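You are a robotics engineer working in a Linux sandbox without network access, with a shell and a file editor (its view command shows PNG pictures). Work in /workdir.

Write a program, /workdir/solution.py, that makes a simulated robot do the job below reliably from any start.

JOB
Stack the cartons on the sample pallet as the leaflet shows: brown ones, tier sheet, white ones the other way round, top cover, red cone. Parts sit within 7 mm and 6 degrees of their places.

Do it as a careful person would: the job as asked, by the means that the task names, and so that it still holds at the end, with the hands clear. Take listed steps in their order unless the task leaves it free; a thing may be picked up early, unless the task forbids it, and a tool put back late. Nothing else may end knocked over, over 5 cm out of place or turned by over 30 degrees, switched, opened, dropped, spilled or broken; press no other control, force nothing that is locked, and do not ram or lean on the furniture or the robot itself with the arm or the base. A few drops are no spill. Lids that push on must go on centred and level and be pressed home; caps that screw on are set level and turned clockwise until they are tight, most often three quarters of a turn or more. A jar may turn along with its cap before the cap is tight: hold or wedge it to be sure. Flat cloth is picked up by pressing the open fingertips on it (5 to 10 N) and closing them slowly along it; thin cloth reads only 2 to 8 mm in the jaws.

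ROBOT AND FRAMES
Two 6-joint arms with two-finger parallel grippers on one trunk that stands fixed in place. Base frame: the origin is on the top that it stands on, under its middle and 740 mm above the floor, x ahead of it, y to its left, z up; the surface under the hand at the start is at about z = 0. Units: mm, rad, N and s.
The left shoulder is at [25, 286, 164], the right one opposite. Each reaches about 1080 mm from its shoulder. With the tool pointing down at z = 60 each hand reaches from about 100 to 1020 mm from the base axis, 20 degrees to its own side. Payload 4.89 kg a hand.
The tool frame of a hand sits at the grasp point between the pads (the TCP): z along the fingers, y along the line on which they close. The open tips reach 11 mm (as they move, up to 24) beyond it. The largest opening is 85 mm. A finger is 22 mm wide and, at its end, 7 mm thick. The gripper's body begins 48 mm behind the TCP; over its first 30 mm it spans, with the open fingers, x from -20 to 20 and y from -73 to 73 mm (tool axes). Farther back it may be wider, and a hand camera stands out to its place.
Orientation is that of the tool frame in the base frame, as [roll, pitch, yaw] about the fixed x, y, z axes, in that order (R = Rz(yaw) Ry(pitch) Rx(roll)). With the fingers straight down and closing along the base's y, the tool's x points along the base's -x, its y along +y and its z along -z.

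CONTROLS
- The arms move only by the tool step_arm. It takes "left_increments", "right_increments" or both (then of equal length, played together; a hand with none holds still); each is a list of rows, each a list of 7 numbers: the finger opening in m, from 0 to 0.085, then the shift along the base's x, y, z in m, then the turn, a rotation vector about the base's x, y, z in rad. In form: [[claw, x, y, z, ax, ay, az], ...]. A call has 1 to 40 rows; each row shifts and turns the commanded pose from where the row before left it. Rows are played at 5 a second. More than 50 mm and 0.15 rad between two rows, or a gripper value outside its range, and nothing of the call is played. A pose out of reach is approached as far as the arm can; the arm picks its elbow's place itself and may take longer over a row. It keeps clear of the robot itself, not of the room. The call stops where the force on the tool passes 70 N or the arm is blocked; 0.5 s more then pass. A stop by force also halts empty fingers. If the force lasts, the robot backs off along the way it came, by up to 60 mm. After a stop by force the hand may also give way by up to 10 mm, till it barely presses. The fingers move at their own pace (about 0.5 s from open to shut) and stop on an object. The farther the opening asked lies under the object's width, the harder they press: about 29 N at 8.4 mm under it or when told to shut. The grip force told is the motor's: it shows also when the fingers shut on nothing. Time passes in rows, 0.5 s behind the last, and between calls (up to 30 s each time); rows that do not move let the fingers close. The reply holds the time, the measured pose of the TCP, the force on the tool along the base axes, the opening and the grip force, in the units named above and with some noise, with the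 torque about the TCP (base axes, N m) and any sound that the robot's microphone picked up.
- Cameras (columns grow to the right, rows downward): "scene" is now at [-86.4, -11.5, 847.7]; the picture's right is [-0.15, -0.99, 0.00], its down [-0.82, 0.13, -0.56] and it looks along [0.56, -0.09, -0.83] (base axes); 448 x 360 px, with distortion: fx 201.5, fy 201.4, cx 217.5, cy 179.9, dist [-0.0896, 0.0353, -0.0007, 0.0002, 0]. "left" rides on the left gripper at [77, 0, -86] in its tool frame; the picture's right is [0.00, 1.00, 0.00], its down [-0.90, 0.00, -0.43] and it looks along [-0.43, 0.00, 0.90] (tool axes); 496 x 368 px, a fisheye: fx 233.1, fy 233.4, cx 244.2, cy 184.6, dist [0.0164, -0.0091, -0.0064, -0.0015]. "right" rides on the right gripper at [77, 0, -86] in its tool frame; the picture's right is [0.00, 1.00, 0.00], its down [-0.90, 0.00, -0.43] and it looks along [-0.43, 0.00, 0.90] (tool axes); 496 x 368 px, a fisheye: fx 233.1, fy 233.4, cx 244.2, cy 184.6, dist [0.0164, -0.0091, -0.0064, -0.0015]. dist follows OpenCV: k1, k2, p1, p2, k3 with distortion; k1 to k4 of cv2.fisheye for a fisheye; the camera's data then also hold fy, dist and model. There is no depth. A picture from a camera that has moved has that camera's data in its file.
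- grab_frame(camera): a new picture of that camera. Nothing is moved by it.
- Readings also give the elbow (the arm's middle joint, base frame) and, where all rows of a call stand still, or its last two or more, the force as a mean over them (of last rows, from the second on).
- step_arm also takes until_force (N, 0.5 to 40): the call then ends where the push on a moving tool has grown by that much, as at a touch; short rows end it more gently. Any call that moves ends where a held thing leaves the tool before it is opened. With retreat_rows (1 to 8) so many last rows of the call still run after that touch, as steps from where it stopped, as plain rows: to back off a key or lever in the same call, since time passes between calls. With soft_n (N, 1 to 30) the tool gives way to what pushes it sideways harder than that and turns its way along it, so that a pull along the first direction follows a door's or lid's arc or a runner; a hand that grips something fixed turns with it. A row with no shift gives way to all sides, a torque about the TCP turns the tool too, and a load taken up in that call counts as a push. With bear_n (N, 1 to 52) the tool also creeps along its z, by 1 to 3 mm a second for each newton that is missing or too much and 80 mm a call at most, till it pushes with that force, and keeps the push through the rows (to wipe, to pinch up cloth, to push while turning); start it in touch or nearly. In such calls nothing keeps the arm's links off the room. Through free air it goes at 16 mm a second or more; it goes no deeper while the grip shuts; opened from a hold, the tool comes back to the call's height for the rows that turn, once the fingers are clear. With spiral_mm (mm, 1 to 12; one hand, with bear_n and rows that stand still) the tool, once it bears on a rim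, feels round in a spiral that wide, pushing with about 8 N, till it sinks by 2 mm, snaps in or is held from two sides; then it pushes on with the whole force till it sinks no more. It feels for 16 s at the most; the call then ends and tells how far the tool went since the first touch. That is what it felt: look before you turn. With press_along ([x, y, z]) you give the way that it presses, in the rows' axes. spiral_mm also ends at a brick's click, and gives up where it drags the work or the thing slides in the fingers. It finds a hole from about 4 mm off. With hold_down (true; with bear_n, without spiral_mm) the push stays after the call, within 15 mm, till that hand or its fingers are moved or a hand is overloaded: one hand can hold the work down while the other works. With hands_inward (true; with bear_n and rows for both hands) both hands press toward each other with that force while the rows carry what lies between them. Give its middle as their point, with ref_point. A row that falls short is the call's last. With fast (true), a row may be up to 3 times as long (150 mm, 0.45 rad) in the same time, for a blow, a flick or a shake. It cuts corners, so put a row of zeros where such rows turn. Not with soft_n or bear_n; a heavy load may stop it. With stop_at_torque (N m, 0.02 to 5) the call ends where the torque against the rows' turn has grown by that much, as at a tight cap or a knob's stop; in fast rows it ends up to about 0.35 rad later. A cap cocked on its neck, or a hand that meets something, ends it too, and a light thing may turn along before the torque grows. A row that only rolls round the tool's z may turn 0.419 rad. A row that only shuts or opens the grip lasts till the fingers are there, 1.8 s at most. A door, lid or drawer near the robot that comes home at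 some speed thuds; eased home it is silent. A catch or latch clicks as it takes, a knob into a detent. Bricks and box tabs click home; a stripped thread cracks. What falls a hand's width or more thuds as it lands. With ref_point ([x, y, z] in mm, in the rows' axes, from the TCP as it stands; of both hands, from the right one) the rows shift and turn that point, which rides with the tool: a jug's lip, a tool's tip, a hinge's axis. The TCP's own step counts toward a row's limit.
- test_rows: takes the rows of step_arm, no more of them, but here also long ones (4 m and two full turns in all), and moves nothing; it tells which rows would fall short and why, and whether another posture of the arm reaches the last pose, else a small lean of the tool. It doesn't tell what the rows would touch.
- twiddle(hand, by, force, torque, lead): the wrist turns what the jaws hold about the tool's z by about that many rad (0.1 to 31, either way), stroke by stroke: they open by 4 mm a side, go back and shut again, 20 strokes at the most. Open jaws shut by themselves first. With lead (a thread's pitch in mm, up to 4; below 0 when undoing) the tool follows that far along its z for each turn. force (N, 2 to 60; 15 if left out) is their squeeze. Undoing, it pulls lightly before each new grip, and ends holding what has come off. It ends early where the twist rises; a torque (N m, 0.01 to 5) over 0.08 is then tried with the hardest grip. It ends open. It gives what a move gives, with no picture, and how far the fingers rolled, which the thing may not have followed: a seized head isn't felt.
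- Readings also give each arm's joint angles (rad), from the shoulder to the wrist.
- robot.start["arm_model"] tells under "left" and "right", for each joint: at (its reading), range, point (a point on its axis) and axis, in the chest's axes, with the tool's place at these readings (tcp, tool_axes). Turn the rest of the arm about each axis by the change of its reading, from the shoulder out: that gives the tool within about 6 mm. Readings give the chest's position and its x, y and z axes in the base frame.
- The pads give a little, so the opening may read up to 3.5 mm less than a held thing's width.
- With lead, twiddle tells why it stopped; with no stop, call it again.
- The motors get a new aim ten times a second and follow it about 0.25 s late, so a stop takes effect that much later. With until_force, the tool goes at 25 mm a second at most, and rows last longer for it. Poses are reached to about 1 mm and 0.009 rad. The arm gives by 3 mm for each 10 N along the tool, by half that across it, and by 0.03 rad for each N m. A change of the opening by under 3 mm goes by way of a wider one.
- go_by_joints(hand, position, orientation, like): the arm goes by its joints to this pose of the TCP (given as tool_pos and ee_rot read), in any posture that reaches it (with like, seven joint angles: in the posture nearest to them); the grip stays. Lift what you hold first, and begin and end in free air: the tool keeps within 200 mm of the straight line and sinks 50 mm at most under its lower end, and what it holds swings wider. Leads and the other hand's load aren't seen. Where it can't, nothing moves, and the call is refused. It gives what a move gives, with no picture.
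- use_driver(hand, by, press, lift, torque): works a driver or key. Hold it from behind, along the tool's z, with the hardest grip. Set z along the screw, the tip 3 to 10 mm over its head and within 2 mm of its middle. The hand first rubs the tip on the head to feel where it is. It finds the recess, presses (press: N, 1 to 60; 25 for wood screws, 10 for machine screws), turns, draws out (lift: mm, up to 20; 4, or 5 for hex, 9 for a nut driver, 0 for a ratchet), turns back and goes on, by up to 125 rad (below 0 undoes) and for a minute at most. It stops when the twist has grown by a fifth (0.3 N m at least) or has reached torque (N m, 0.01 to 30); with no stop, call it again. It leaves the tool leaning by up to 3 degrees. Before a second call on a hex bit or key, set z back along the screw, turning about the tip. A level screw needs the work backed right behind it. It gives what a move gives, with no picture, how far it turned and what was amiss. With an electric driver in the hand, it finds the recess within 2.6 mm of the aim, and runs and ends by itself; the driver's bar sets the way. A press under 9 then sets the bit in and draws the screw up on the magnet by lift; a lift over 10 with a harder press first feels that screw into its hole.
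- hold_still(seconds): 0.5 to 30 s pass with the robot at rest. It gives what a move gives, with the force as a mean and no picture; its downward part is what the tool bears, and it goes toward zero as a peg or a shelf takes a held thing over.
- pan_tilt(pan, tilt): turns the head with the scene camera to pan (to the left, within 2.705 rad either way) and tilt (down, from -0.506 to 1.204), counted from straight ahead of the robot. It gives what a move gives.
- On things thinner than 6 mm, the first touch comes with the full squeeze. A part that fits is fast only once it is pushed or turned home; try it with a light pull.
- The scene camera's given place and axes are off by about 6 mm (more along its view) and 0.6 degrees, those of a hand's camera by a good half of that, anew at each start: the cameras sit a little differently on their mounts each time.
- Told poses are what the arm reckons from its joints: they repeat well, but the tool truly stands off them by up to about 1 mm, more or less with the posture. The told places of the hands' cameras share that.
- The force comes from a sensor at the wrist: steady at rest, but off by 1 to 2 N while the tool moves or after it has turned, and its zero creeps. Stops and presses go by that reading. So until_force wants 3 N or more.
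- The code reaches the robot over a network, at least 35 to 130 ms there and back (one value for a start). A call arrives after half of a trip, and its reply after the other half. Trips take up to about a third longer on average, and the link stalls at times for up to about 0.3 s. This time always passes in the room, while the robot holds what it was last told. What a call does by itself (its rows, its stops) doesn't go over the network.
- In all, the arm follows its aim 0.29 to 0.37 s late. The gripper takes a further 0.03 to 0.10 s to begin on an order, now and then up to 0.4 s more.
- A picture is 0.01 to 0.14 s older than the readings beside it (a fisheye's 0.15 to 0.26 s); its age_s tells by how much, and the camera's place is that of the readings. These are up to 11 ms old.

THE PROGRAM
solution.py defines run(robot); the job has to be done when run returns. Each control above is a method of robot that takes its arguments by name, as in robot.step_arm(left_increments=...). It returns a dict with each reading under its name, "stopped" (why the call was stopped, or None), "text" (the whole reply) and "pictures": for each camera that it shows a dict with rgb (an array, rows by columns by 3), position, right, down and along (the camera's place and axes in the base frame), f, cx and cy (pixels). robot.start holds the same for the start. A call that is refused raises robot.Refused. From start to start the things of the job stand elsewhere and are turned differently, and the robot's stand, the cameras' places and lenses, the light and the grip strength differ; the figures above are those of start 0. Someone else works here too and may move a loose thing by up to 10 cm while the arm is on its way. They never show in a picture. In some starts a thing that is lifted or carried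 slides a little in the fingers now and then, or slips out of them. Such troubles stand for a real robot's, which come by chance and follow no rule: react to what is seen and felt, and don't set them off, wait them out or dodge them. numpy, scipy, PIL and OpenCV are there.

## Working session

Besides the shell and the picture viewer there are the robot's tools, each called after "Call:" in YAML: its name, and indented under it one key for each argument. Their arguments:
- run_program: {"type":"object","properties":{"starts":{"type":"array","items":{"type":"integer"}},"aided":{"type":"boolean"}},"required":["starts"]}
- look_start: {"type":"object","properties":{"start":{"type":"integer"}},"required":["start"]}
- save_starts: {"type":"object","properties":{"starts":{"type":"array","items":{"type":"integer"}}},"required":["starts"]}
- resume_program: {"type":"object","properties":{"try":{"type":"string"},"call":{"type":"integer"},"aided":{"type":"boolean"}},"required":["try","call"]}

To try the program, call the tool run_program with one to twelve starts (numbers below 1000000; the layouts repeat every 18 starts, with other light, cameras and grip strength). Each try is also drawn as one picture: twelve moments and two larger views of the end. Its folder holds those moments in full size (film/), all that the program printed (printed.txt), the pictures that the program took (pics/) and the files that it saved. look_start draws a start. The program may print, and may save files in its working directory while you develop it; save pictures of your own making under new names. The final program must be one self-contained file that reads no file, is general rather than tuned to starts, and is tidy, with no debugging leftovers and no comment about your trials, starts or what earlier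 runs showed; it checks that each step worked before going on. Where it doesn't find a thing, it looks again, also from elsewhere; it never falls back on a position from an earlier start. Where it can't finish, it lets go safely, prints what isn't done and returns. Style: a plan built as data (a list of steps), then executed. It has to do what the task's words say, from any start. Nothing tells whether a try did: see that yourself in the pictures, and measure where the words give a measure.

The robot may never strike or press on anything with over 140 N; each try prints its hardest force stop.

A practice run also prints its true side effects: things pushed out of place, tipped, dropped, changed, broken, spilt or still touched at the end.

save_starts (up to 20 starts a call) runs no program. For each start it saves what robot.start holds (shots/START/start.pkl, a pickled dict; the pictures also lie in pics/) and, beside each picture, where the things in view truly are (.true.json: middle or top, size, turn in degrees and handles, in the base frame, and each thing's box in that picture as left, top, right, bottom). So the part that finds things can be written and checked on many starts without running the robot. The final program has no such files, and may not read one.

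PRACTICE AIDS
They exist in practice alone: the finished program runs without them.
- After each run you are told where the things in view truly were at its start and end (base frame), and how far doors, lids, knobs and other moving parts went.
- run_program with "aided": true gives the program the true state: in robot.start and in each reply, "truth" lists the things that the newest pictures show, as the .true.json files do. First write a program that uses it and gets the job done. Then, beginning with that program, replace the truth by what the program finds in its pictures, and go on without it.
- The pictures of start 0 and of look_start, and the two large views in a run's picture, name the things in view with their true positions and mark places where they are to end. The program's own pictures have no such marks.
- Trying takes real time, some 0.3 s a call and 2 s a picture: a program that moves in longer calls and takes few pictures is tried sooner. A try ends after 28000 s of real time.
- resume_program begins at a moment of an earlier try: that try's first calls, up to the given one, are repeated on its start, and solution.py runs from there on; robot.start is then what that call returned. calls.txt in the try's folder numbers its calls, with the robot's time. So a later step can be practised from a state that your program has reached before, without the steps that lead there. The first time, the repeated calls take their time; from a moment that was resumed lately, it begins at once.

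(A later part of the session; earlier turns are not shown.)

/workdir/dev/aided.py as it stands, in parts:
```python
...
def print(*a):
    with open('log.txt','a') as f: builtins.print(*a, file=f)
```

```bash
cd /workdir && ls && ls dev runs | head -80 && cat dev/aided.py
```

```text
dev
pics
runs
shots
solution.py
start0
dev:
aided.py
cam.py
col.py
fake.py
head.py
kin.py
leaf0.png
leaf1.png
leaf2.png
leaf3.png
leaf4.png
leaf5.png
leaf6.png
m0.png
m1.png
m2.png
mont.py
park.py
s0_left.png
s0_right.png
s0_scene.png
show.py
t.png
top.py

runs:
002_start0
003_start1
004_start12
005_start12
006_start12
007_start2
008_start0
008_start13
009_start0
010_start0
010_start11
010_start13
010_start3
import pickle, time
import cv2
import numpy as np
from scipy import ndimage
from scipy.spatial.transform import Rotation

SIZE = {"brown": (110, 50, 55), "white": (110, 50, 55), "sheet": (166, 166, 4), "cover": (176, 176, 23),
        "cone": (54, 54, 70), "pallet": (176, 176, 36), "leaflet": (193, 420, 265)}
NAMES = {'pourer carton':'brown','seal carton':'white','small tier sheet':'sheet','top cover':'cover','warning cone':'cone','sample pallet':'pallet','leaflet':'leaflet'}
GAP = 4.0
LEAFLET_PROFILE = np.array([[-96, 0], [96, 0], [-52, 265], [-56, 265.0]])

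def frame(x=0.0, y=0.0, z=0.0, yaw=0.0, roll=0.0, pitch=0.0):
    pose = np.eye(4)
    pose[:3, :3] = Rotation.from_euler("ZXY", [yaw, roll, pitch]).as_matrix()
    pose[:3, 3] = x, y, z
    return pose
FLIP = np.diag([-1.0, 1.0, -1.0, 1.0])
def yaw_of(pose): return np.arctan2(-pose[0, 1], pose[1, 1])
def wrap(a, period=2*np.pi): return (a + period/2) % period - period/2
def raised(pose, z):
    pose = pose.copy(); pose[2, 3] = z; return pose
def spin(w): return cv2.Rodrigues(np.asarray(w, float))[0]
def rotvec(R): return Rotation.from_matrix(R).as_rotvec()
inv = np.linalg.inv

class Arm:
    def __init__(self, robot, side):
        self.robot, self.side = robot, side
        m = robot.start["arm_model"][side]; chest = np.array(robot.start["chest position"])
        self.zero = np.array(m["at"]); self.limits = np.array(m["range"])
        self.points = np.array(m["point"]) + chest; self.axes = np.array(m["axis"])
        self.tool = np.eye(4); self.tool[:3, :3] = np.array(m["tool_axes"]).T; self.tool[:3, 3] = np.array(m["tcp"]) + chest
        self.tool = self.tool @ FLIP
        self.claw = 85.0
        self.read(robot.start)
    def read(self, r):
        s = self.side
        self.pose = np.eye(4); self.pose[:3, :3] = Rotation.from_euler("xyz", r[s+"_ee_rot"]).as_matrix(); self.pose[:3, 3] = r[s+"_tool_pos"]
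        self.pose = self.pose @ FLIP
        self.joints = np.array(r[s+"_joint angles"]); self.opening = r[s+"_opening"]; self.r = r
    def forward(self, q):
        T = np.eye(4); P = []; A = []
        for p, a, d in zip(self.points, self.axes, q - self.zero):
            P.append(T[:3, :3] @ p + T[:3, 3]); A.append(T[:3, :3] @ a)
            S = np.eye(4); S[:3, :3] = spin(a*d); S[:3, 3] = p - S[:3, :3] @ p
            T = T @ S
        return T @ self.tool, np.array(P), np.array(A)
    def solve(self, pose, q):
        q = q.copy()
        for _ in range(30):
            T, P, A = self.forward(q)
            e = np.r_[(pose[:3, 3]-T[:3, 3])/300, rotvec(pose[:3, :3] @ T[:3, :3].T)]
            if np.linalg.norm(e) < 4e-3:
                ok = np.all((q >= self.limits[:, 0]) & (q <= self.limits[:, 1])) and q[3] > 0.25
                return q if ok else None
            J = np.vstack([np.cross(A, T[:3, 3]-P).T/300, A.T])
            d = J.T @ np.linalg.solve(J @ J.T + 1e-3*np.eye(6), e)
            q += d*min(1, 0.4/np.abs(d).max())
        return None
    def bearing(self, pose):
        d = pose[:2, 3] - self.points[0, :2]
        return np.arctan2(d[1], d[0]) + np.sign(self.points[0, 1])*np.arcsin(min(1, 134/np.hypot(*d)))
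    def coordinates(self, pose):
        yaw, roll, pitch = Rotation.from_matrix(pose[:3, :3]).as_euler("ZXY")
        b = self.bearing(pose)
        return np.r_[pose[:3, 3], b + wrap(yaw-b), roll, pitch]
    def line(self, poses, pace=40):
        out = [poses[0]]
        for a, b in zip(poses, poses[1:]):
            a, b = self.coordinates(a), self.coordinates(b)
            n = int(np.ceil(max(np.linalg.norm((b-a)[:3])/pace, np.abs((b-a)[3:]).sum()/0.14, 1)))
            out += [frame(*(a+(b-a)*k/n)) for k in range(1, n+1)]
        return out
    def postures(self, poses):
        q = self.joints; out = []
        for p in self.line([self.pose]+list(poses)):
            q = self.solve(p, q)
            if q is None: return None
            out.append(q)
        return out
    def spheres(self, qs):
        S = []
        for q in qs:
            _, P, A = self.forward(q)
            el = P[3] + A[1]*((P[1]-P[3]) @ A[1])
            S += [[*(P[0]+t*(P[1]-P[0])), 60] for t in (0, 0.4, 0.8, 1.15)]
            S += [[*(P[1]+t*(el-P[1])), 50] for t in np.linspace(0.08, 1, 14)]
            S += [[*(P[3]+t*(P[4]-P[3])), 55] for t in np.linspace(0, 1, 6)]
        return np.array(S)
    def go(self, *poses, claw=None, pace=40, settle=0, **kw):
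        if claw is not None: self.claw = claw
        L = self.line([self.pose, *poses], pace); L += [L[-1]]*settle
        rows = [[self.claw/1000, *((b[:3, 3]-a[:3, 3])/1000), *rotvec(b[:3, :3] @ a[:3, :3].T)] for a, b in zip(L, L[1:])]
        for i in range(0, len(rows), 40):
            r = self.robot.step_arm(**{self.side+"_increments": np.array(rows[i:i+40]).tolist()}, **kw)
            self.read(r)
            extra = [l for l in r['text'].split('\n') if not l.startswith(('left_','right_','chest','head','clock','right joints','left joints'))]
            if extra: print('   ', r['clock'], self.side, 'at', self.pose[:3,3].round(1), 'goal', L[-1][:3,3].round(1), 'op', self.opening, [e[:110] for e in extra])
            if r["stopped"]: return False
        return True

def clearance(S, L):
    L = np.atleast_2d(L)[:, None]
    dx, dy = S[:, 0]-L[..., 0], S[:, 1]-L[..., 1]; c, s = np.cos(L[..., 2]), np.sin(L[..., 2])
    u, w, z = dx*c+dy*s, np.maximum(np.abs(dy*c-dx*s)-210, 0), S[:, 2]
    best, inside = np.inf, True
    for a, b in zip(LEAFLET_PROFILE, np.roll(LEAFLET_PROFILE, -1, 0)):
        e = b-a; pu, pz = u-a[0], z-a[1]
        t = np.clip((pu*e[0]+pz*e[1])/(e @ e), 0, 1)
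        best = np.minimum(best, np.hypot(pu-t*e[0], pz-t*e[1])); inside = inside & (pz*e[0] > pu*e[1])
    return (np.hypot(np.where(inside, 0, best), w)-S[:, 3]).min(1)

def planar(p): return np.array([p[0,3], p[1,3], yaw_of(p)])
class Thing:
    def __init__(s, kind, pose): s.kind, s.pose, s.done = kind, pose, False

class Cell:
    def __init__(s, robot):
        s.robot = robot; s.arms = {h: Arm(robot, h) for h in ("left", "right")}
        s.left, s.right = s.arms["left"], s.arms["right"]
        s.rest = {"left": frame(380, 400, 330), "right": frame(230, -262, 520, -0.5, 0, -0.2)}
        s.pics = []; s.things = []; s.active = None
        s.note(robot.start['truth'])
    def note(s, truth):
        for t in truth:
            if t['name'] not in NAMES: continue
            k = NAMES[t['name']]; p = frame(*t['centre'], np.radians(t['yaw'] - (90 if k in ('leaflet','sheet','cover','pallet') else 0)))
            same = [x for x in s.things if x.kind == k]
            near = [x for x in same if np.linalg.norm(x.pose[:3,3]-p[:3,3]) < 20]
            if near: near[0].pose = p
            elif len(same) < (4 if k in ('brown','white') else 1): s.things.append(Thing(k, p))
            else:
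                seen = [np.array(u['centre']) for u in truth if u['name'] == t['name']]
                lost = [x for x in same if min(np.linalg.norm(x.pose[:3,3]-c) for c in seen) >= 20]
                x = s.active if s.active in lost else min(lost, key=lambda x: np.linalg.norm(x.pose[:3,3]-p[:3,3]))
                if (x is not s.active or not s.holding): print('  MOVED', k, planar(x.pose).round(2), '->', t)
                x.pose = p
    def look(s, arm, tag, *poses, **kw):
        ok = arm.go(*poses, settle=2, **kw)
        r = s.robot.grab_frame(camera=arm.side); p = r['pictures'][arm.side]
        p.update(truth=r['truth'], cam=arm.side, tag=tag, hand=arm.pose.copy(), opening=arm.opening, clock=arm.r['clock'])
        s.pics.append(p); s.note(r['truth']); return ok
    def one(s, kind): return [t for t in s.things if t.kind == kind][0]
    def retire(s, arm):
        if np.linalg.norm(arm.pose[:3,3]-s.rest[arm.side][:3,3]) > 10:
            z = max(arm.pose[2,3], 330)
            via = [frame(400, -240, 400)] if arm is s.right else []
            arm.go(raised(arm.pose, min(z, arm.pose[2,3]+60)), *via, s.rest[arm.side])
    def calibrate(s, arm):
        pal = s.one('pallet').pose; b = arm.bearing(pal)
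        for turn, ahead, z in ((0, 0, 260), (-1.6, 40, 170), (1.6, 40, 170)):
            s.look(arm, 'calib', frame(*pal[:2,3], z, b+turn) @ frame(ahead))
    def handle(s, leaf, back=0):
        return frame(leaf[0], leaf[1], 0, leaf[2]) @ frame(-54, 40, 264, -np.pi/2, np.radians(30)) @ frame(0, 0, -8, 0, 0, -0.45) @ frame(0, 0, back)
    def aside(s):
        arm = s.left; now = s.home
        s.retire(s.right)
        s.look(arm, 'leafgrasp', raised(arm.pose, max(arm.pose[2,3], 260)), frame(380, 100, 360, -1.2), s.handle(now, 90), claw=60)
        arm.go(s.handle(now), pace=20); arm.go(claw=0, settle=2); print('  leaflet grip', arm.opening)
        arm.go(frame(z=45) @ s.handle(now), frame(z=45) @ s.handle([200, 30, 0]), pace=20)
        s.up = True
    def back(s):
        arm = s.left; now = s.home
        s.retire(s.right)
        s.look(arm, 'leafheld', frame(z=45) @ s.handle(now), pace=20); print('  leaflet grip', arm.opening, [u for u in s.pics[-1]['truth'] if u['name']=='leaflet'])
        arm.go(frame(z=-2) @ s.handle(now), until_force=6)
        arm.go(claw=60, settle=2)
        s.look(arm, 'leaf', s.handle(now, 90), frame(380, 100, 360, -1.2), frame(400, -50, 370, -1.5, -0.35))
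        s.up = False
    def route(s, arm, t, slot):
        best = []
        period = np.pi/2 if t.kind == 'cone' else np.pi
        top = SIZE[t.kind][2]/2
        gz = {'brown': top-9, 'white': top-9, 'sheet': top+7, 'cover': top+7, 'cone': top-3}[t.kind]
        def face(p):
            b = arm.bearing(p); return frame(*p[:3, 3], b+wrap(yaw_of(p)-b, period))
        src, dst = face(t.pose), face(slot)
        e = 12*np.sign(dst[:2, 0] @ slot[:2, 0]) if t.kind in ('brown', 'white') else 0
        pick, place = src @ frame(e, 0, gz), dst @ frame(e, 0, gz)
        zc = max(s.top, 70) + 20 + top + gz
        return pick, place, [raised(pick, 160), pick, raised(pick, 85+top+gz), raised(place, zc), place]
    def sweep(s, arm, t, slot):
        pick, place, way = s.route(arm, t, slot)
        keep = arm.pose, arm.joints
        arm.pose = frame(450, 300*np.sign(arm.points[0,1]), 300); arm.joints = arm.solve(arm.pose, arm.zero)
        qs = arm.postures(way)
        arm.pose, arm.joints = keep
        return None if qs is None else arm.spheres(qs)
    def stack(s, kind, slot):
        leaf = s.one('leaflet')
        def owner(t):
            for arm in ((s.left, s.right) if t.pose[1,3] > -150 else (s.right, s.left)):
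                S = s.sweep(arm, t, slot)
                if S is not None: return arm, S
        opts = [(t, *owner(t)) for t in s.things if not t.done and t.kind not in ('leaflet', 'pallet')]
        mine = [o for o in opts if o[0].kind == kind]
        t, arm, S = max(mine, key=lambda o: (o[1] is s.last, -np.linalg.norm(o[0].pose[:2,3]-slot[:2,3])))
        cl = clearance(S, s.home if arm is s.left else [200,30,0])[0]
        print(arm.r['clock'], 'STEP', kind, planar(t.pose).round(2), arm.side, 'clear', cl.round())
        if arm is s.left and s.up: s.back()
        if arm is s.right and not s.up: s.aside()
        if arm is s.left: s.retire(s.right)
        if arm is s.right and arm.pose[0,3] < 300: arm.go(frame(420, -250, 380))
        s.last = arm
        if arm is s.right and not s.rcal:
            s.rcal = True; s.look(arm,'survey',frame(510,-560,360)); s.look(arm,'survey',frame(510,-300,360)); s.calibrate(arm)
        s.active = t; s.holding = False
        for attempt in range(3):
            zsafe = s.top + 50
            for k in range(3):
                pick, place, way = s.route(arm, t, slot); was = t.pose.copy()
                s.look(arm, 'hover '+kind, *([raised(pick, max(160, zsafe))] if k == 0 else []), raised(pick, 160), claw=85)
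                if np.abs(was-t.pose).max() < 5: break
            pick, place, way = s.route(arm, t, slot)
            op = {'brown': 64, 'white': 64, 'sheet': 28, 'cover': 28, 'cone': 60}[kind]
            was = t.pose.copy()
            s.look(arm, 'near '+kind, frame(z=45) @ pick, claw=op)
            if np.abs(was-t.pose).max() > 5: arm.go(raised(pick,160)); continue
            arm.go(pick, until_force=8); arm.go(claw=0, settle=2); f0 = arm.r[arm.side+'_contact_force']
            s.holding = True
            ok = s.look(arm, 'lift '+kind, way[2], pace=25)
            h = inv(arm.pose) @ t.pose
            print('  grip', arm.opening, arm.r[arm.side+'_gripper_force'], 'dF', round(arm.r[arm.side+'_contact_force'][2]-f0[2], 1), 'held', h[:3,3].round(1))
            d = way[3][:2,3]-way[2][:2,3]; n = np.linalg.norm(d); k = max(0, 1-230/n)
            a, b = arm.coordinates(way[2]), arm.coordinates(way[3])
            ok = ok and s.look(arm, 'over '+kind, raised(frame(*(a+(b-a)*k)), max(a[2], b[2])), way[3], pace=30)
            if not ok:
                print('  LOST', arm.r['text'][-300:])
                s.holding = False
                s.look(arm, 'lost '+kind, raised(arm.pose, arm.pose[2,3]+80), claw=85)
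                print('  now', [u for u in s.pics[-1]['truth'] if NAMES.get(u['name']) == kind])
                continue
            h2 = inv(arm.pose) @ t.pose
            tr = min(s.pics[-1]['truth'], key=lambda u: np.linalg.norm(u['centre']-t.pose[:3,3]))
            print('  over: op', arm.opening, 'held', h2[:3,3].round(1), 'tilt', tr['tilt'])
            place = frame(*slot[:3,3], yaw_of(place)) @ frame(*-h2[:3,3]) if np.linalg.norm(h2[:3,3]) < 80 else place
            arm.go(raised(place, arm.pose[2,3]-8))
            arm.go(frame(z=-3) @ place, until_force=5)
            arm.go(claw=op-2, settle=2)
            s.look(arm, 'after '+kind, frame(z=50) @ place, frame(*s.one('pallet').pose[:2,3], place[2,3]+110, yaw_of(place)))
            print('  placed err', (t.pose[:3,3]-slot[:3,3]).round(1), np.degrees(wrap(yaw_of(t.pose)-yaw_of(slot), np.pi/2)).round(1))
            t.done = True; s.top = slot[2,3]+SIZE[kind][2]/2; s.holding = False
            return

def run(robot):
    s = Cell(robot); s.holding = False; s.top = 36; s.last = s.left; s.rcal = False; s.up = False
    try:
        s.look(s.right, 'rest', raised(s.right.pose, 400), s.rest['right'])
        s.look(s.left, 'survey', frame(510, 320, 360))
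        s.look(s.left, 'survey', frame(510, 50, 360))
        s.look(s.left, 'leaf', frame(400, -50, 370, -1.5, -0.35))
        s.look(s.left, 'floor', frame(220, 130, 360, -1.5))
        s.home = planar(s.one('leaflet').pose)
        s.left.go(frame(400, 50, 360, -1.2))
        pal = s.one('pallet').pose; print('calib clearance', clearance(s.left.spheres(s.left.postures([frame(pal[0,3]+20, pal[1,3]-20, 170)])), s.home))
        s.calibrate(s.left)
        deck = frame(*pal[:2, 3], 36, yaw_of(pal)); a, b = 25+GAP/2, 55+GAP/2
        plan = [('brown', deck @ frame(yaw=k*np.pi/2) @ frame(-a, -b, 27.5)) for k in range(4)] + [('sheet', deck @ frame(z=57))]
        plan += [('white', deck @ frame(yaw=k*np.pi/2) @ frame(-a, b, 86.5)) for k in range(4)] + [('cover', deck @ frame(z=114+3-11.5)), ('cone', deck @ frame(z=117+35))]
        for kind, slot in plan: s.stack(kind, slot)
        if s.up: s.back()
        s.retire(s.left); s.retire(s.right)
    finally:
        pickle.dump(s.pics, open('pics.pkl', 'wb'))

import builtins
def print(*a):
    with open('log.txt','a') as f: builtins.print(*a, file=f)
```

```bash
cd /workdir && cat dev/cam.py dev/show.py dev/kin.py dev/fake.py dev/top.py
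```

```text
import numpy as np, cv2
def project(pic, P):
    P=np.asarray(P,float); d=P-np.asarray(pic['position'])
    x=d@np.asarray(pic['right']); y=d@np.asarray(pic['down']); z=d@np.asarray(pic['along'])
    k=pic['dist']
    if pic['model']=='fisheye':
        r=np.hypot(x,y)+1e-9; t=np.arctan2(r,z); t2=t*t
        s=t*(1+t2*(k[0]+t2*(k[1]+t2*(k[2]+t2*k[3]))))/r
        u,v=x*s,y*s
    else:
        x,y=x/z,y/z; r2=x*x+y*y; g=1+r2*(k[0]+r2*(k[1]+r2*k[4]))
        u=x*g+2*k[2]*x*y+k[3]*(r2+2*x*x); v=y*g+k[2]*(r2+2*y*y)+2*k[3]*x*y
    return np.stack([pic['f']*u+pic['cx'],pic['fy']*v+pic['cy']],-1)
def plane(pic,o,u,v,ru,rv,res):
    U,V=np.meshgrid(np.arange(ru[0],ru[1],res),np.arange(rv[0],rv[1],res))
    P=np.asarray(o)+U[...,None]*np.asarray(u)+V[...,None]*np.asarray(v)
    q=project(pic,P).astype(np.float32)
    return cv2.remap(pic['rgb'],q[...,0],q[...,1],cv2.INTER_CUBIC)
def tri(obs,p0=(300,0,50)):
    from scipy.optimize import least_squares
    r=least_squares(lambda p:np.concatenate([project(pic,p)-uv for pic,uv in obs]),np.array(p0,float))
    return r.x.round(1),np.abs(r.fun).max().round(1)
import pickle,cv2,numpy as np,sys
P=pickle.load(open(sys.argv[1],'rb')); sc=float(sys.argv[2]); nc=int(sys.argv[3])
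idx=[int(a) for a in sys.argv[4:]] or range(len(P))
ims=[]
for i in idx:
    im=cv2.resize(P[i]['rgb'][:,:,::-1],(int(496*sc),int(368*sc)),interpolation=cv2.INTER_CUBIC); cv2.putText(im,f"{i} {P[i].get('tag','')}",(3,16),0,0.55,(0,255,255),1); ims.append(im)
while len(ims)%nc: ims.append(ims[0]*0)
cv2.imwrite('dev/t.png',np.vstack([np.hstack(ims[i:i+nc]) for i in range(0,len(ims),nc)]))
import numpy as np, pickle, json
from scipy.spatial.transform import Rotation as Rot
def down(yaw, pitch=0.0):
    R = Rot.from_euler('z', yaw).as_matrix() @ np.diag([1., -1., -1.])
    return R @ Rot.from_euler('y', pitch).as_matrix()
def rv(w):
    import cv2
    return cv2.Rodrigues(np.asarray(w,float))[0]
class Arm:
    def __init__(s,start,hand):
        m=start['arm_model'][hand]; C=np.array(start['chest position']); 
        s.at=np.array(m['at']); s.rng=np.array(m['range']); s.pt=np.array(m['point'])+C; s.ax=np.array(m['axis'])
        s.tcp=np.array(m['tcp'])+C; s.R=np.array(m['tool_axes']).T
    def fk(s,q):
        R=np.eye(3); t=np.zeros(3); P=[];A=[]
        for i in range(7):
            p=R@s.pt[i]+t; a=R@s.ax[i]; P.append(p);A.append(a)
            Q=rv(a*(q[i]-s.at[i])); R=Q@R; t=Q@(t-p)+p
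        return R@s.tcp+t,R@s.R,np.array(P),np.array(A)
    def ik(s,p,R,q=None):
        q=np.array(s.at if q is None else q,float)
        for _ in range(60):
            p0,R0,P,A=s.fk(q)
            e=np.r_[(p-p0)/300,Rot.from_matrix(R@R0.T).as_rotvec()]
            if np.linalg.norm(e)<1e-3: return q
            J=np.vstack([np.cross(A,p0-P).T/300,A.T])
            d=J.T@np.linalg.solve(J@J.T+1e-3*np.eye(6),e)
            q+=d*min(1,0.4/np.abs(d).max())
        return None
def truth(s):
    T={}
    for c in ['scene','left','right']:
        for t in json.load(open(f'/workdir/shots/{s}/pics/000_{c}.true.json'))['things']:
            T[(t['name'],tuple(t['centre']))]=t
    return list(T.values())
if __name__=='__main__':
  for s in range(18):
    d=pickle.load(open(f'shots/{s}/start.pkl','rb')); T=truth(s)
    L=[t for t in T if t['name']=='leaflet']
    if not L: print(s,'no leaflet',len(T)); continue
    L=L[0]; a=np.radians(L['yaw']-90); n=np.array([np.cos(a),np.sin(a),0]); sd=np.array([-n[1],n[0],0])
    top=np.array(L['centre'])-44*n; top[2]=264
    E=top+np.linspace(-210,210,85)[:,None]*sd
    out=[]
    for t in T:
        if t['name']=='leaflet': continue
        cl=[]
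        for h in('left','right'):
            A=Arm(d,h); p=np.array(t['centre']); p[2]=t['foot_top_z'][1]-(10 if 'carton' in t['name'] else -10)
            q=A.ik(p,down(np.pi))
            if q is None: cl.append(-99); continue
            _,_,P,X=A.fk(q); el=P[3]+X[1]*((P[1]-P[3])@X[1])
            U=P[1]+np.linspace(0,1,86)[:,None]*(el-P[1])
            cl.append(round(np.linalg.norm(U[:,None]-E[None],axis=2).min()))
        if max(cl)<90: out.append((t['name'][:6],t['centre'][:2],cl))
    print(s,len(T),L['centre'],L['yaw'],out)
import sys; sys.path.insert(0,'/workdir/dev')
import aided, pickle, numpy as np, builtins
from aided import *
from kin import truth
aided.print=builtins.print
class Fake:
    def __init__(s,n):
        s.start=pickle.load(open(f'/workdir/shots/{n}/start.pkl','rb')); s.start['truth']=truth(n); s.st=dict(s.start); s.arms={h:Arm(s,h) for h in('left','right')}
    def step_arm(s,**k):
        for h,a in s.arms.items():
            for r in k.get(h+'_increments',[]):
                assert np.linalg.norm(r[1:4])<=0.05 and np.linalg.norm(r[4:])<=0.15
                a.pose[:3,3]+=np.array(r[1:4])*1000; a.pose[:3,:3]=spin(r[4:])@a.pose[:3,:3]
                q=a.solve(a.pose,a.joints)
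                if q is None: builtins.print('UNREACH',h,a.coordinates(a.pose).round(2))
                else: a.joints=q
            s.st.update({h+'_tool_pos':a.pose[:3,3].copy(),h+'_ee_rot':Rotation.from_matrix((a.pose@FLIP)[:3,:3]).as_euler('xyz'),h+'_joint angles':a.joints,'text':'clock'})
        return dict(s.st)
    def grab_frame(s,camera): return {'pictures':{camera:{}},'truth':s.start['truth'][:1]}
import os; os.chdir('/tmp')
for n in sys.argv[1:]: run(Fake(int(n)))
import pickle,cv2,numpy as np,sys
sys.path.insert(0,'dev')
from cam import *
from kin import *
ims=[]
for s in [0,4,8,9,11,13]:
    d=pickle.load(open(f'shots/{s}/start.pkl','rb'))
    res=2.2
    im=plane(d['pictures']['scene'],[800,600,0],[0,-1,0],[-1,0,0],(0,1500),(0,920),res)[:,:,::-1].copy()
    f=lambda p:(int((600-p[1])/res),int((800-p[0])/res))
    for x in range(0,800,100): cv2.putText(im,str(x),f((x,600)),0,0.35,(0,0,255)); cv2.line(im,f((x,600)),f((x,580)),(0,0,255))
    for y in range(-800,600,100): cv2.putText(im,str(y),f((770,y)),0,0.35,(0,0,255)); cv2.line(im,f((800,y)),f((780,y)),(0,0,255))
    for x in range(0,800,100):
        for y in range(-800,600,100): cv2.circle(im,f((x,y)),1,(0,0,255))
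    for t in truth(s):
        a=np.radians(t['yaw']);u=np.array([np.cos(a),np.sin(a)]);v=np.array([-u[1],u[0]])
        P=[f(np.array(t['centre'][:2])+i*u*t['size'][0]/2+j*v*t['size'][1]/2) for i,j in[(1,1),(1,-1),(-1,-1),(-1,1)]]
        cv2.polylines(im,[np.array(P)],True,(255,0,255))
    ims.append(im)
cv2.imwrite('dev/t.png',np.vstack([np.hstack(ims[i:i+2]) for i in (0,2,4)]))
```

```bash
cd /workdir && python -c "
import pickle
P=pickle.load(open('runs/010_start13/pics.pkl','rb'))
print([(i,p['cam'][0],p['tag']) for i,p in enumerate(P)])
print(P[0]['truth'])
" && python dev/show.py runs/010_start13/pics.pkl 1 3 0 1 2 3 4 5 6 7 8
```

```text
[(0, 'r', 'rest'), (1, 'l', 'survey'), (2, 'l', 'survey'), (3, 'l', 'leaf'), (4, 'l', 'floor'), (5, 'l', 'calib'), (6, 'l', 'calib'), (7, 'l', 'calib'), (8, 'l', 'hover brown'), (9, 'l', 'near brown'), (10, 'l', 'lift brown'), (11, 'l', 'over brown'), (12, 'l', 'after brown'), (13, 'l', 'hover brown'), (14, 'l', 'near brown'), (15, 'l', 'lift brown'), (16, 'l', 'over brown'), (17, 'l', 'after brown'), (18, 'l', 'leafgrasp'), (19, 'r', 'survey'), (20, 'r', 'survey'), (21, 'r', 'calib'), (22, 'r', 'calib'), (23, 'r', 'calib'), (24, 'r', 'hover brown'), (25, 'r', 'near brown'), (26, 'r', 'lift brown'), (27, 'r', 'over brown'), (28, 'r', 'after brown'), (29, 'r', 'hover brown'), (30, 'r', 'near brown'), (31, 'r', 'lift brown'), (32, 'r', 'over brown'), (33, 'r', 'after brown'), (34, 'r', 'hover sheet'), (35, 'r', 'near sheet'), (36, 'r', 'lift sheet'), (37, 'r', 'over sheet'), (38, 'r', 'after sheet'), (39, 'r', 'hover white'), (40, 'r', 'near white'), (41, 'r', 'lift white'), (42, 'r', 'over white'), (43, 'r', 'after white'), (44, 'r', 'hover white'), (45, 'r', 'near white'), (46, 'r', 'lift white'), (47, 'r', 'over white'), (48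, 'r', 'after white'), (49, 'l', 'leafheld'), (50, 'l', 'leaf'), (51, 'l', 'hover white'), (52, 'l', 'near white'), (53, 'l', 'lift white'), (54, 'l', 'over white'), (55, 'l', 'after white'), (56, 'l', 'hover white'), (57, 'l', 'near white'), (58, 'l', 'lift white'), (59, 'l', 'over white'), (60, 'l', 'after white'), (61, 'l', 'hover cover'), (62, 'l', 'near cover'), (63, 'l', 'lift cover'), (64, 'l', 'over cover'), (65, 'l', 'after cover'), (66, 'l', 'hover cone'), (67, 'l', 'near cone'), (68, 'l', 'lift cone'), (69, 'l', 'over cone'), (70, 'l', 'after cone')]
[{'name': 'pourer carton', 'centre': [691.0, -267.0, 28.0], 'size': [110.0, 50.0, 55.0], 'yaw': -97.0, 'tilt': 0, 'foot_top_z': [0.0, 55.0]}, {'name': 'pourer carton', 'centre': [687.0, -74.0, 28.0], 'size': [110.0, 50.0, 55.0], 'yaw': 81.0, 'tilt': 0, 'foot_top_z': [0.0, 55.0]}, {'name': 'pourer carton', 'centre': [454.0, -552.0, 28.0], 'size': [110.0, 50.0, 55.0], 'yaw': 37.0, 'tilt': 0, 'foot_top_z': [0.0, 55.0]}, {'name': 'pourer carton', 'centre': [653.0, 100.0, 28.0], 'size': [110.0, 50.0, 55.0], 'yaw': -104.0, 'tilt': 0, 'foot_top_z': [0.0, 55.0]}, {'name': 'seal carton', 'centre': [571.0, 403.0, 28.0], 'size': [110.0, 50.0, 55.0], 'yaw': -15.0, 'tilt': 0, 'foot_top_z': [0.0, 55.0]}, {'name': 'seal carton', 'centre': [645.0, -467.0, 28.0], 'size': [110.0, 50.0, 55.0], 'yaw': -169.0, 'tilt': 0, 'foot_top_z': [0.0, 55.0]}, {'name': 'seal carton', 'centre': [649.0, 268.0, 28.0], 'size': [110.0, 50.0, 55.0], 'yaw': 157.0, 'tilt': 0, 'foot_top_z': [0.0, 55.0]}, {'name': 'seal carton', 'centre': [631.0, -606.0, 28.0], 'size': [110.0, 50.0, 55.0], 'yaw': -25.0, 'tilt': 0, 'foot_top_z': [0.0, 55.0]}, {'name': 'small tier sheet', 'centre': [465.0, -385.0, 20.0], 'size': [166.0, 166.0, 4.0], 'yaw': 90.0, 'tilt': 0, 'foot_top_z':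 [18.0, 22.0]}, {'name': 'top cover', 'centre': [462.0, 77.0, 12.0], 'size': [176.0, 176.0, 23.0], 'yaw': 25.0, 'tilt': 0, 'foot_top_z': [0.0, 23.0]}, {'name': 'warning cone', 'centre': [370.0, 331.0, 35.0], 'size': [54.0, 54.0, 70.0], 'yaw': -95.0, 'tilt': 0, 'foot_top_z': [0.0, 70.0]}]
```

View /workdir/dev/t.png

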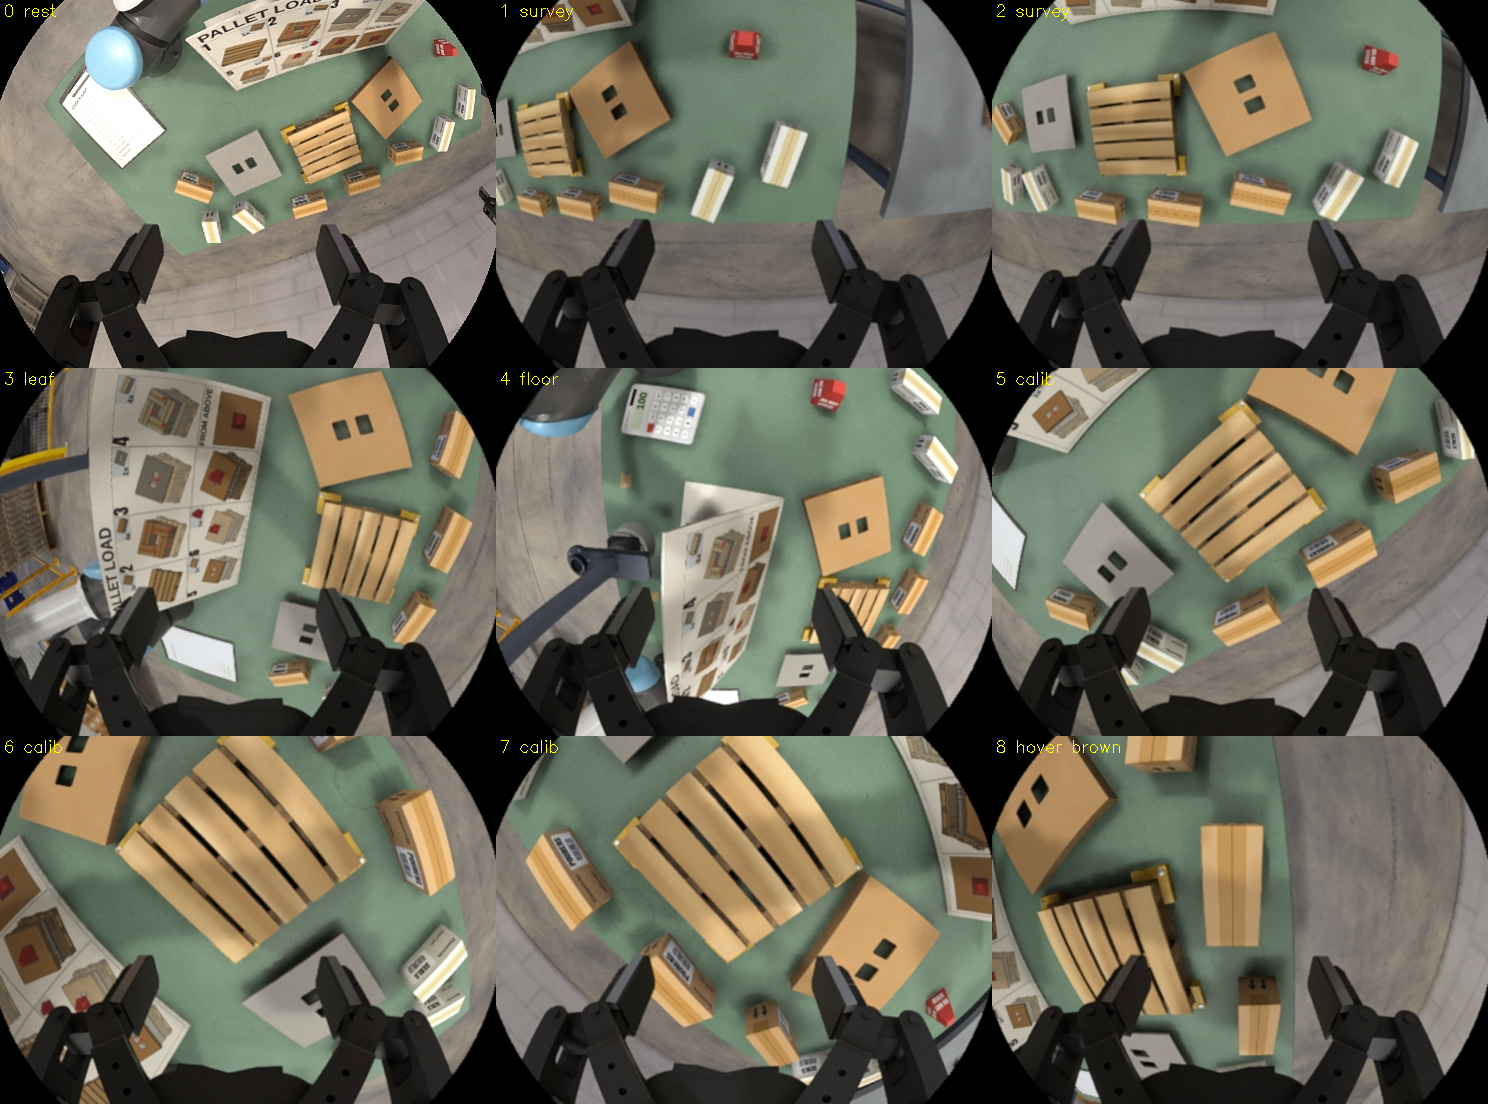

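```bash
cd /workdir && python dev/show.py runs/010_start13/pics.pkl 0.8 4 9 10 11 12 32 33 34 35 37 38 39 40 42 59 60 62 64 65 67 69 70 18 49 50
```

```text
(no output)
```

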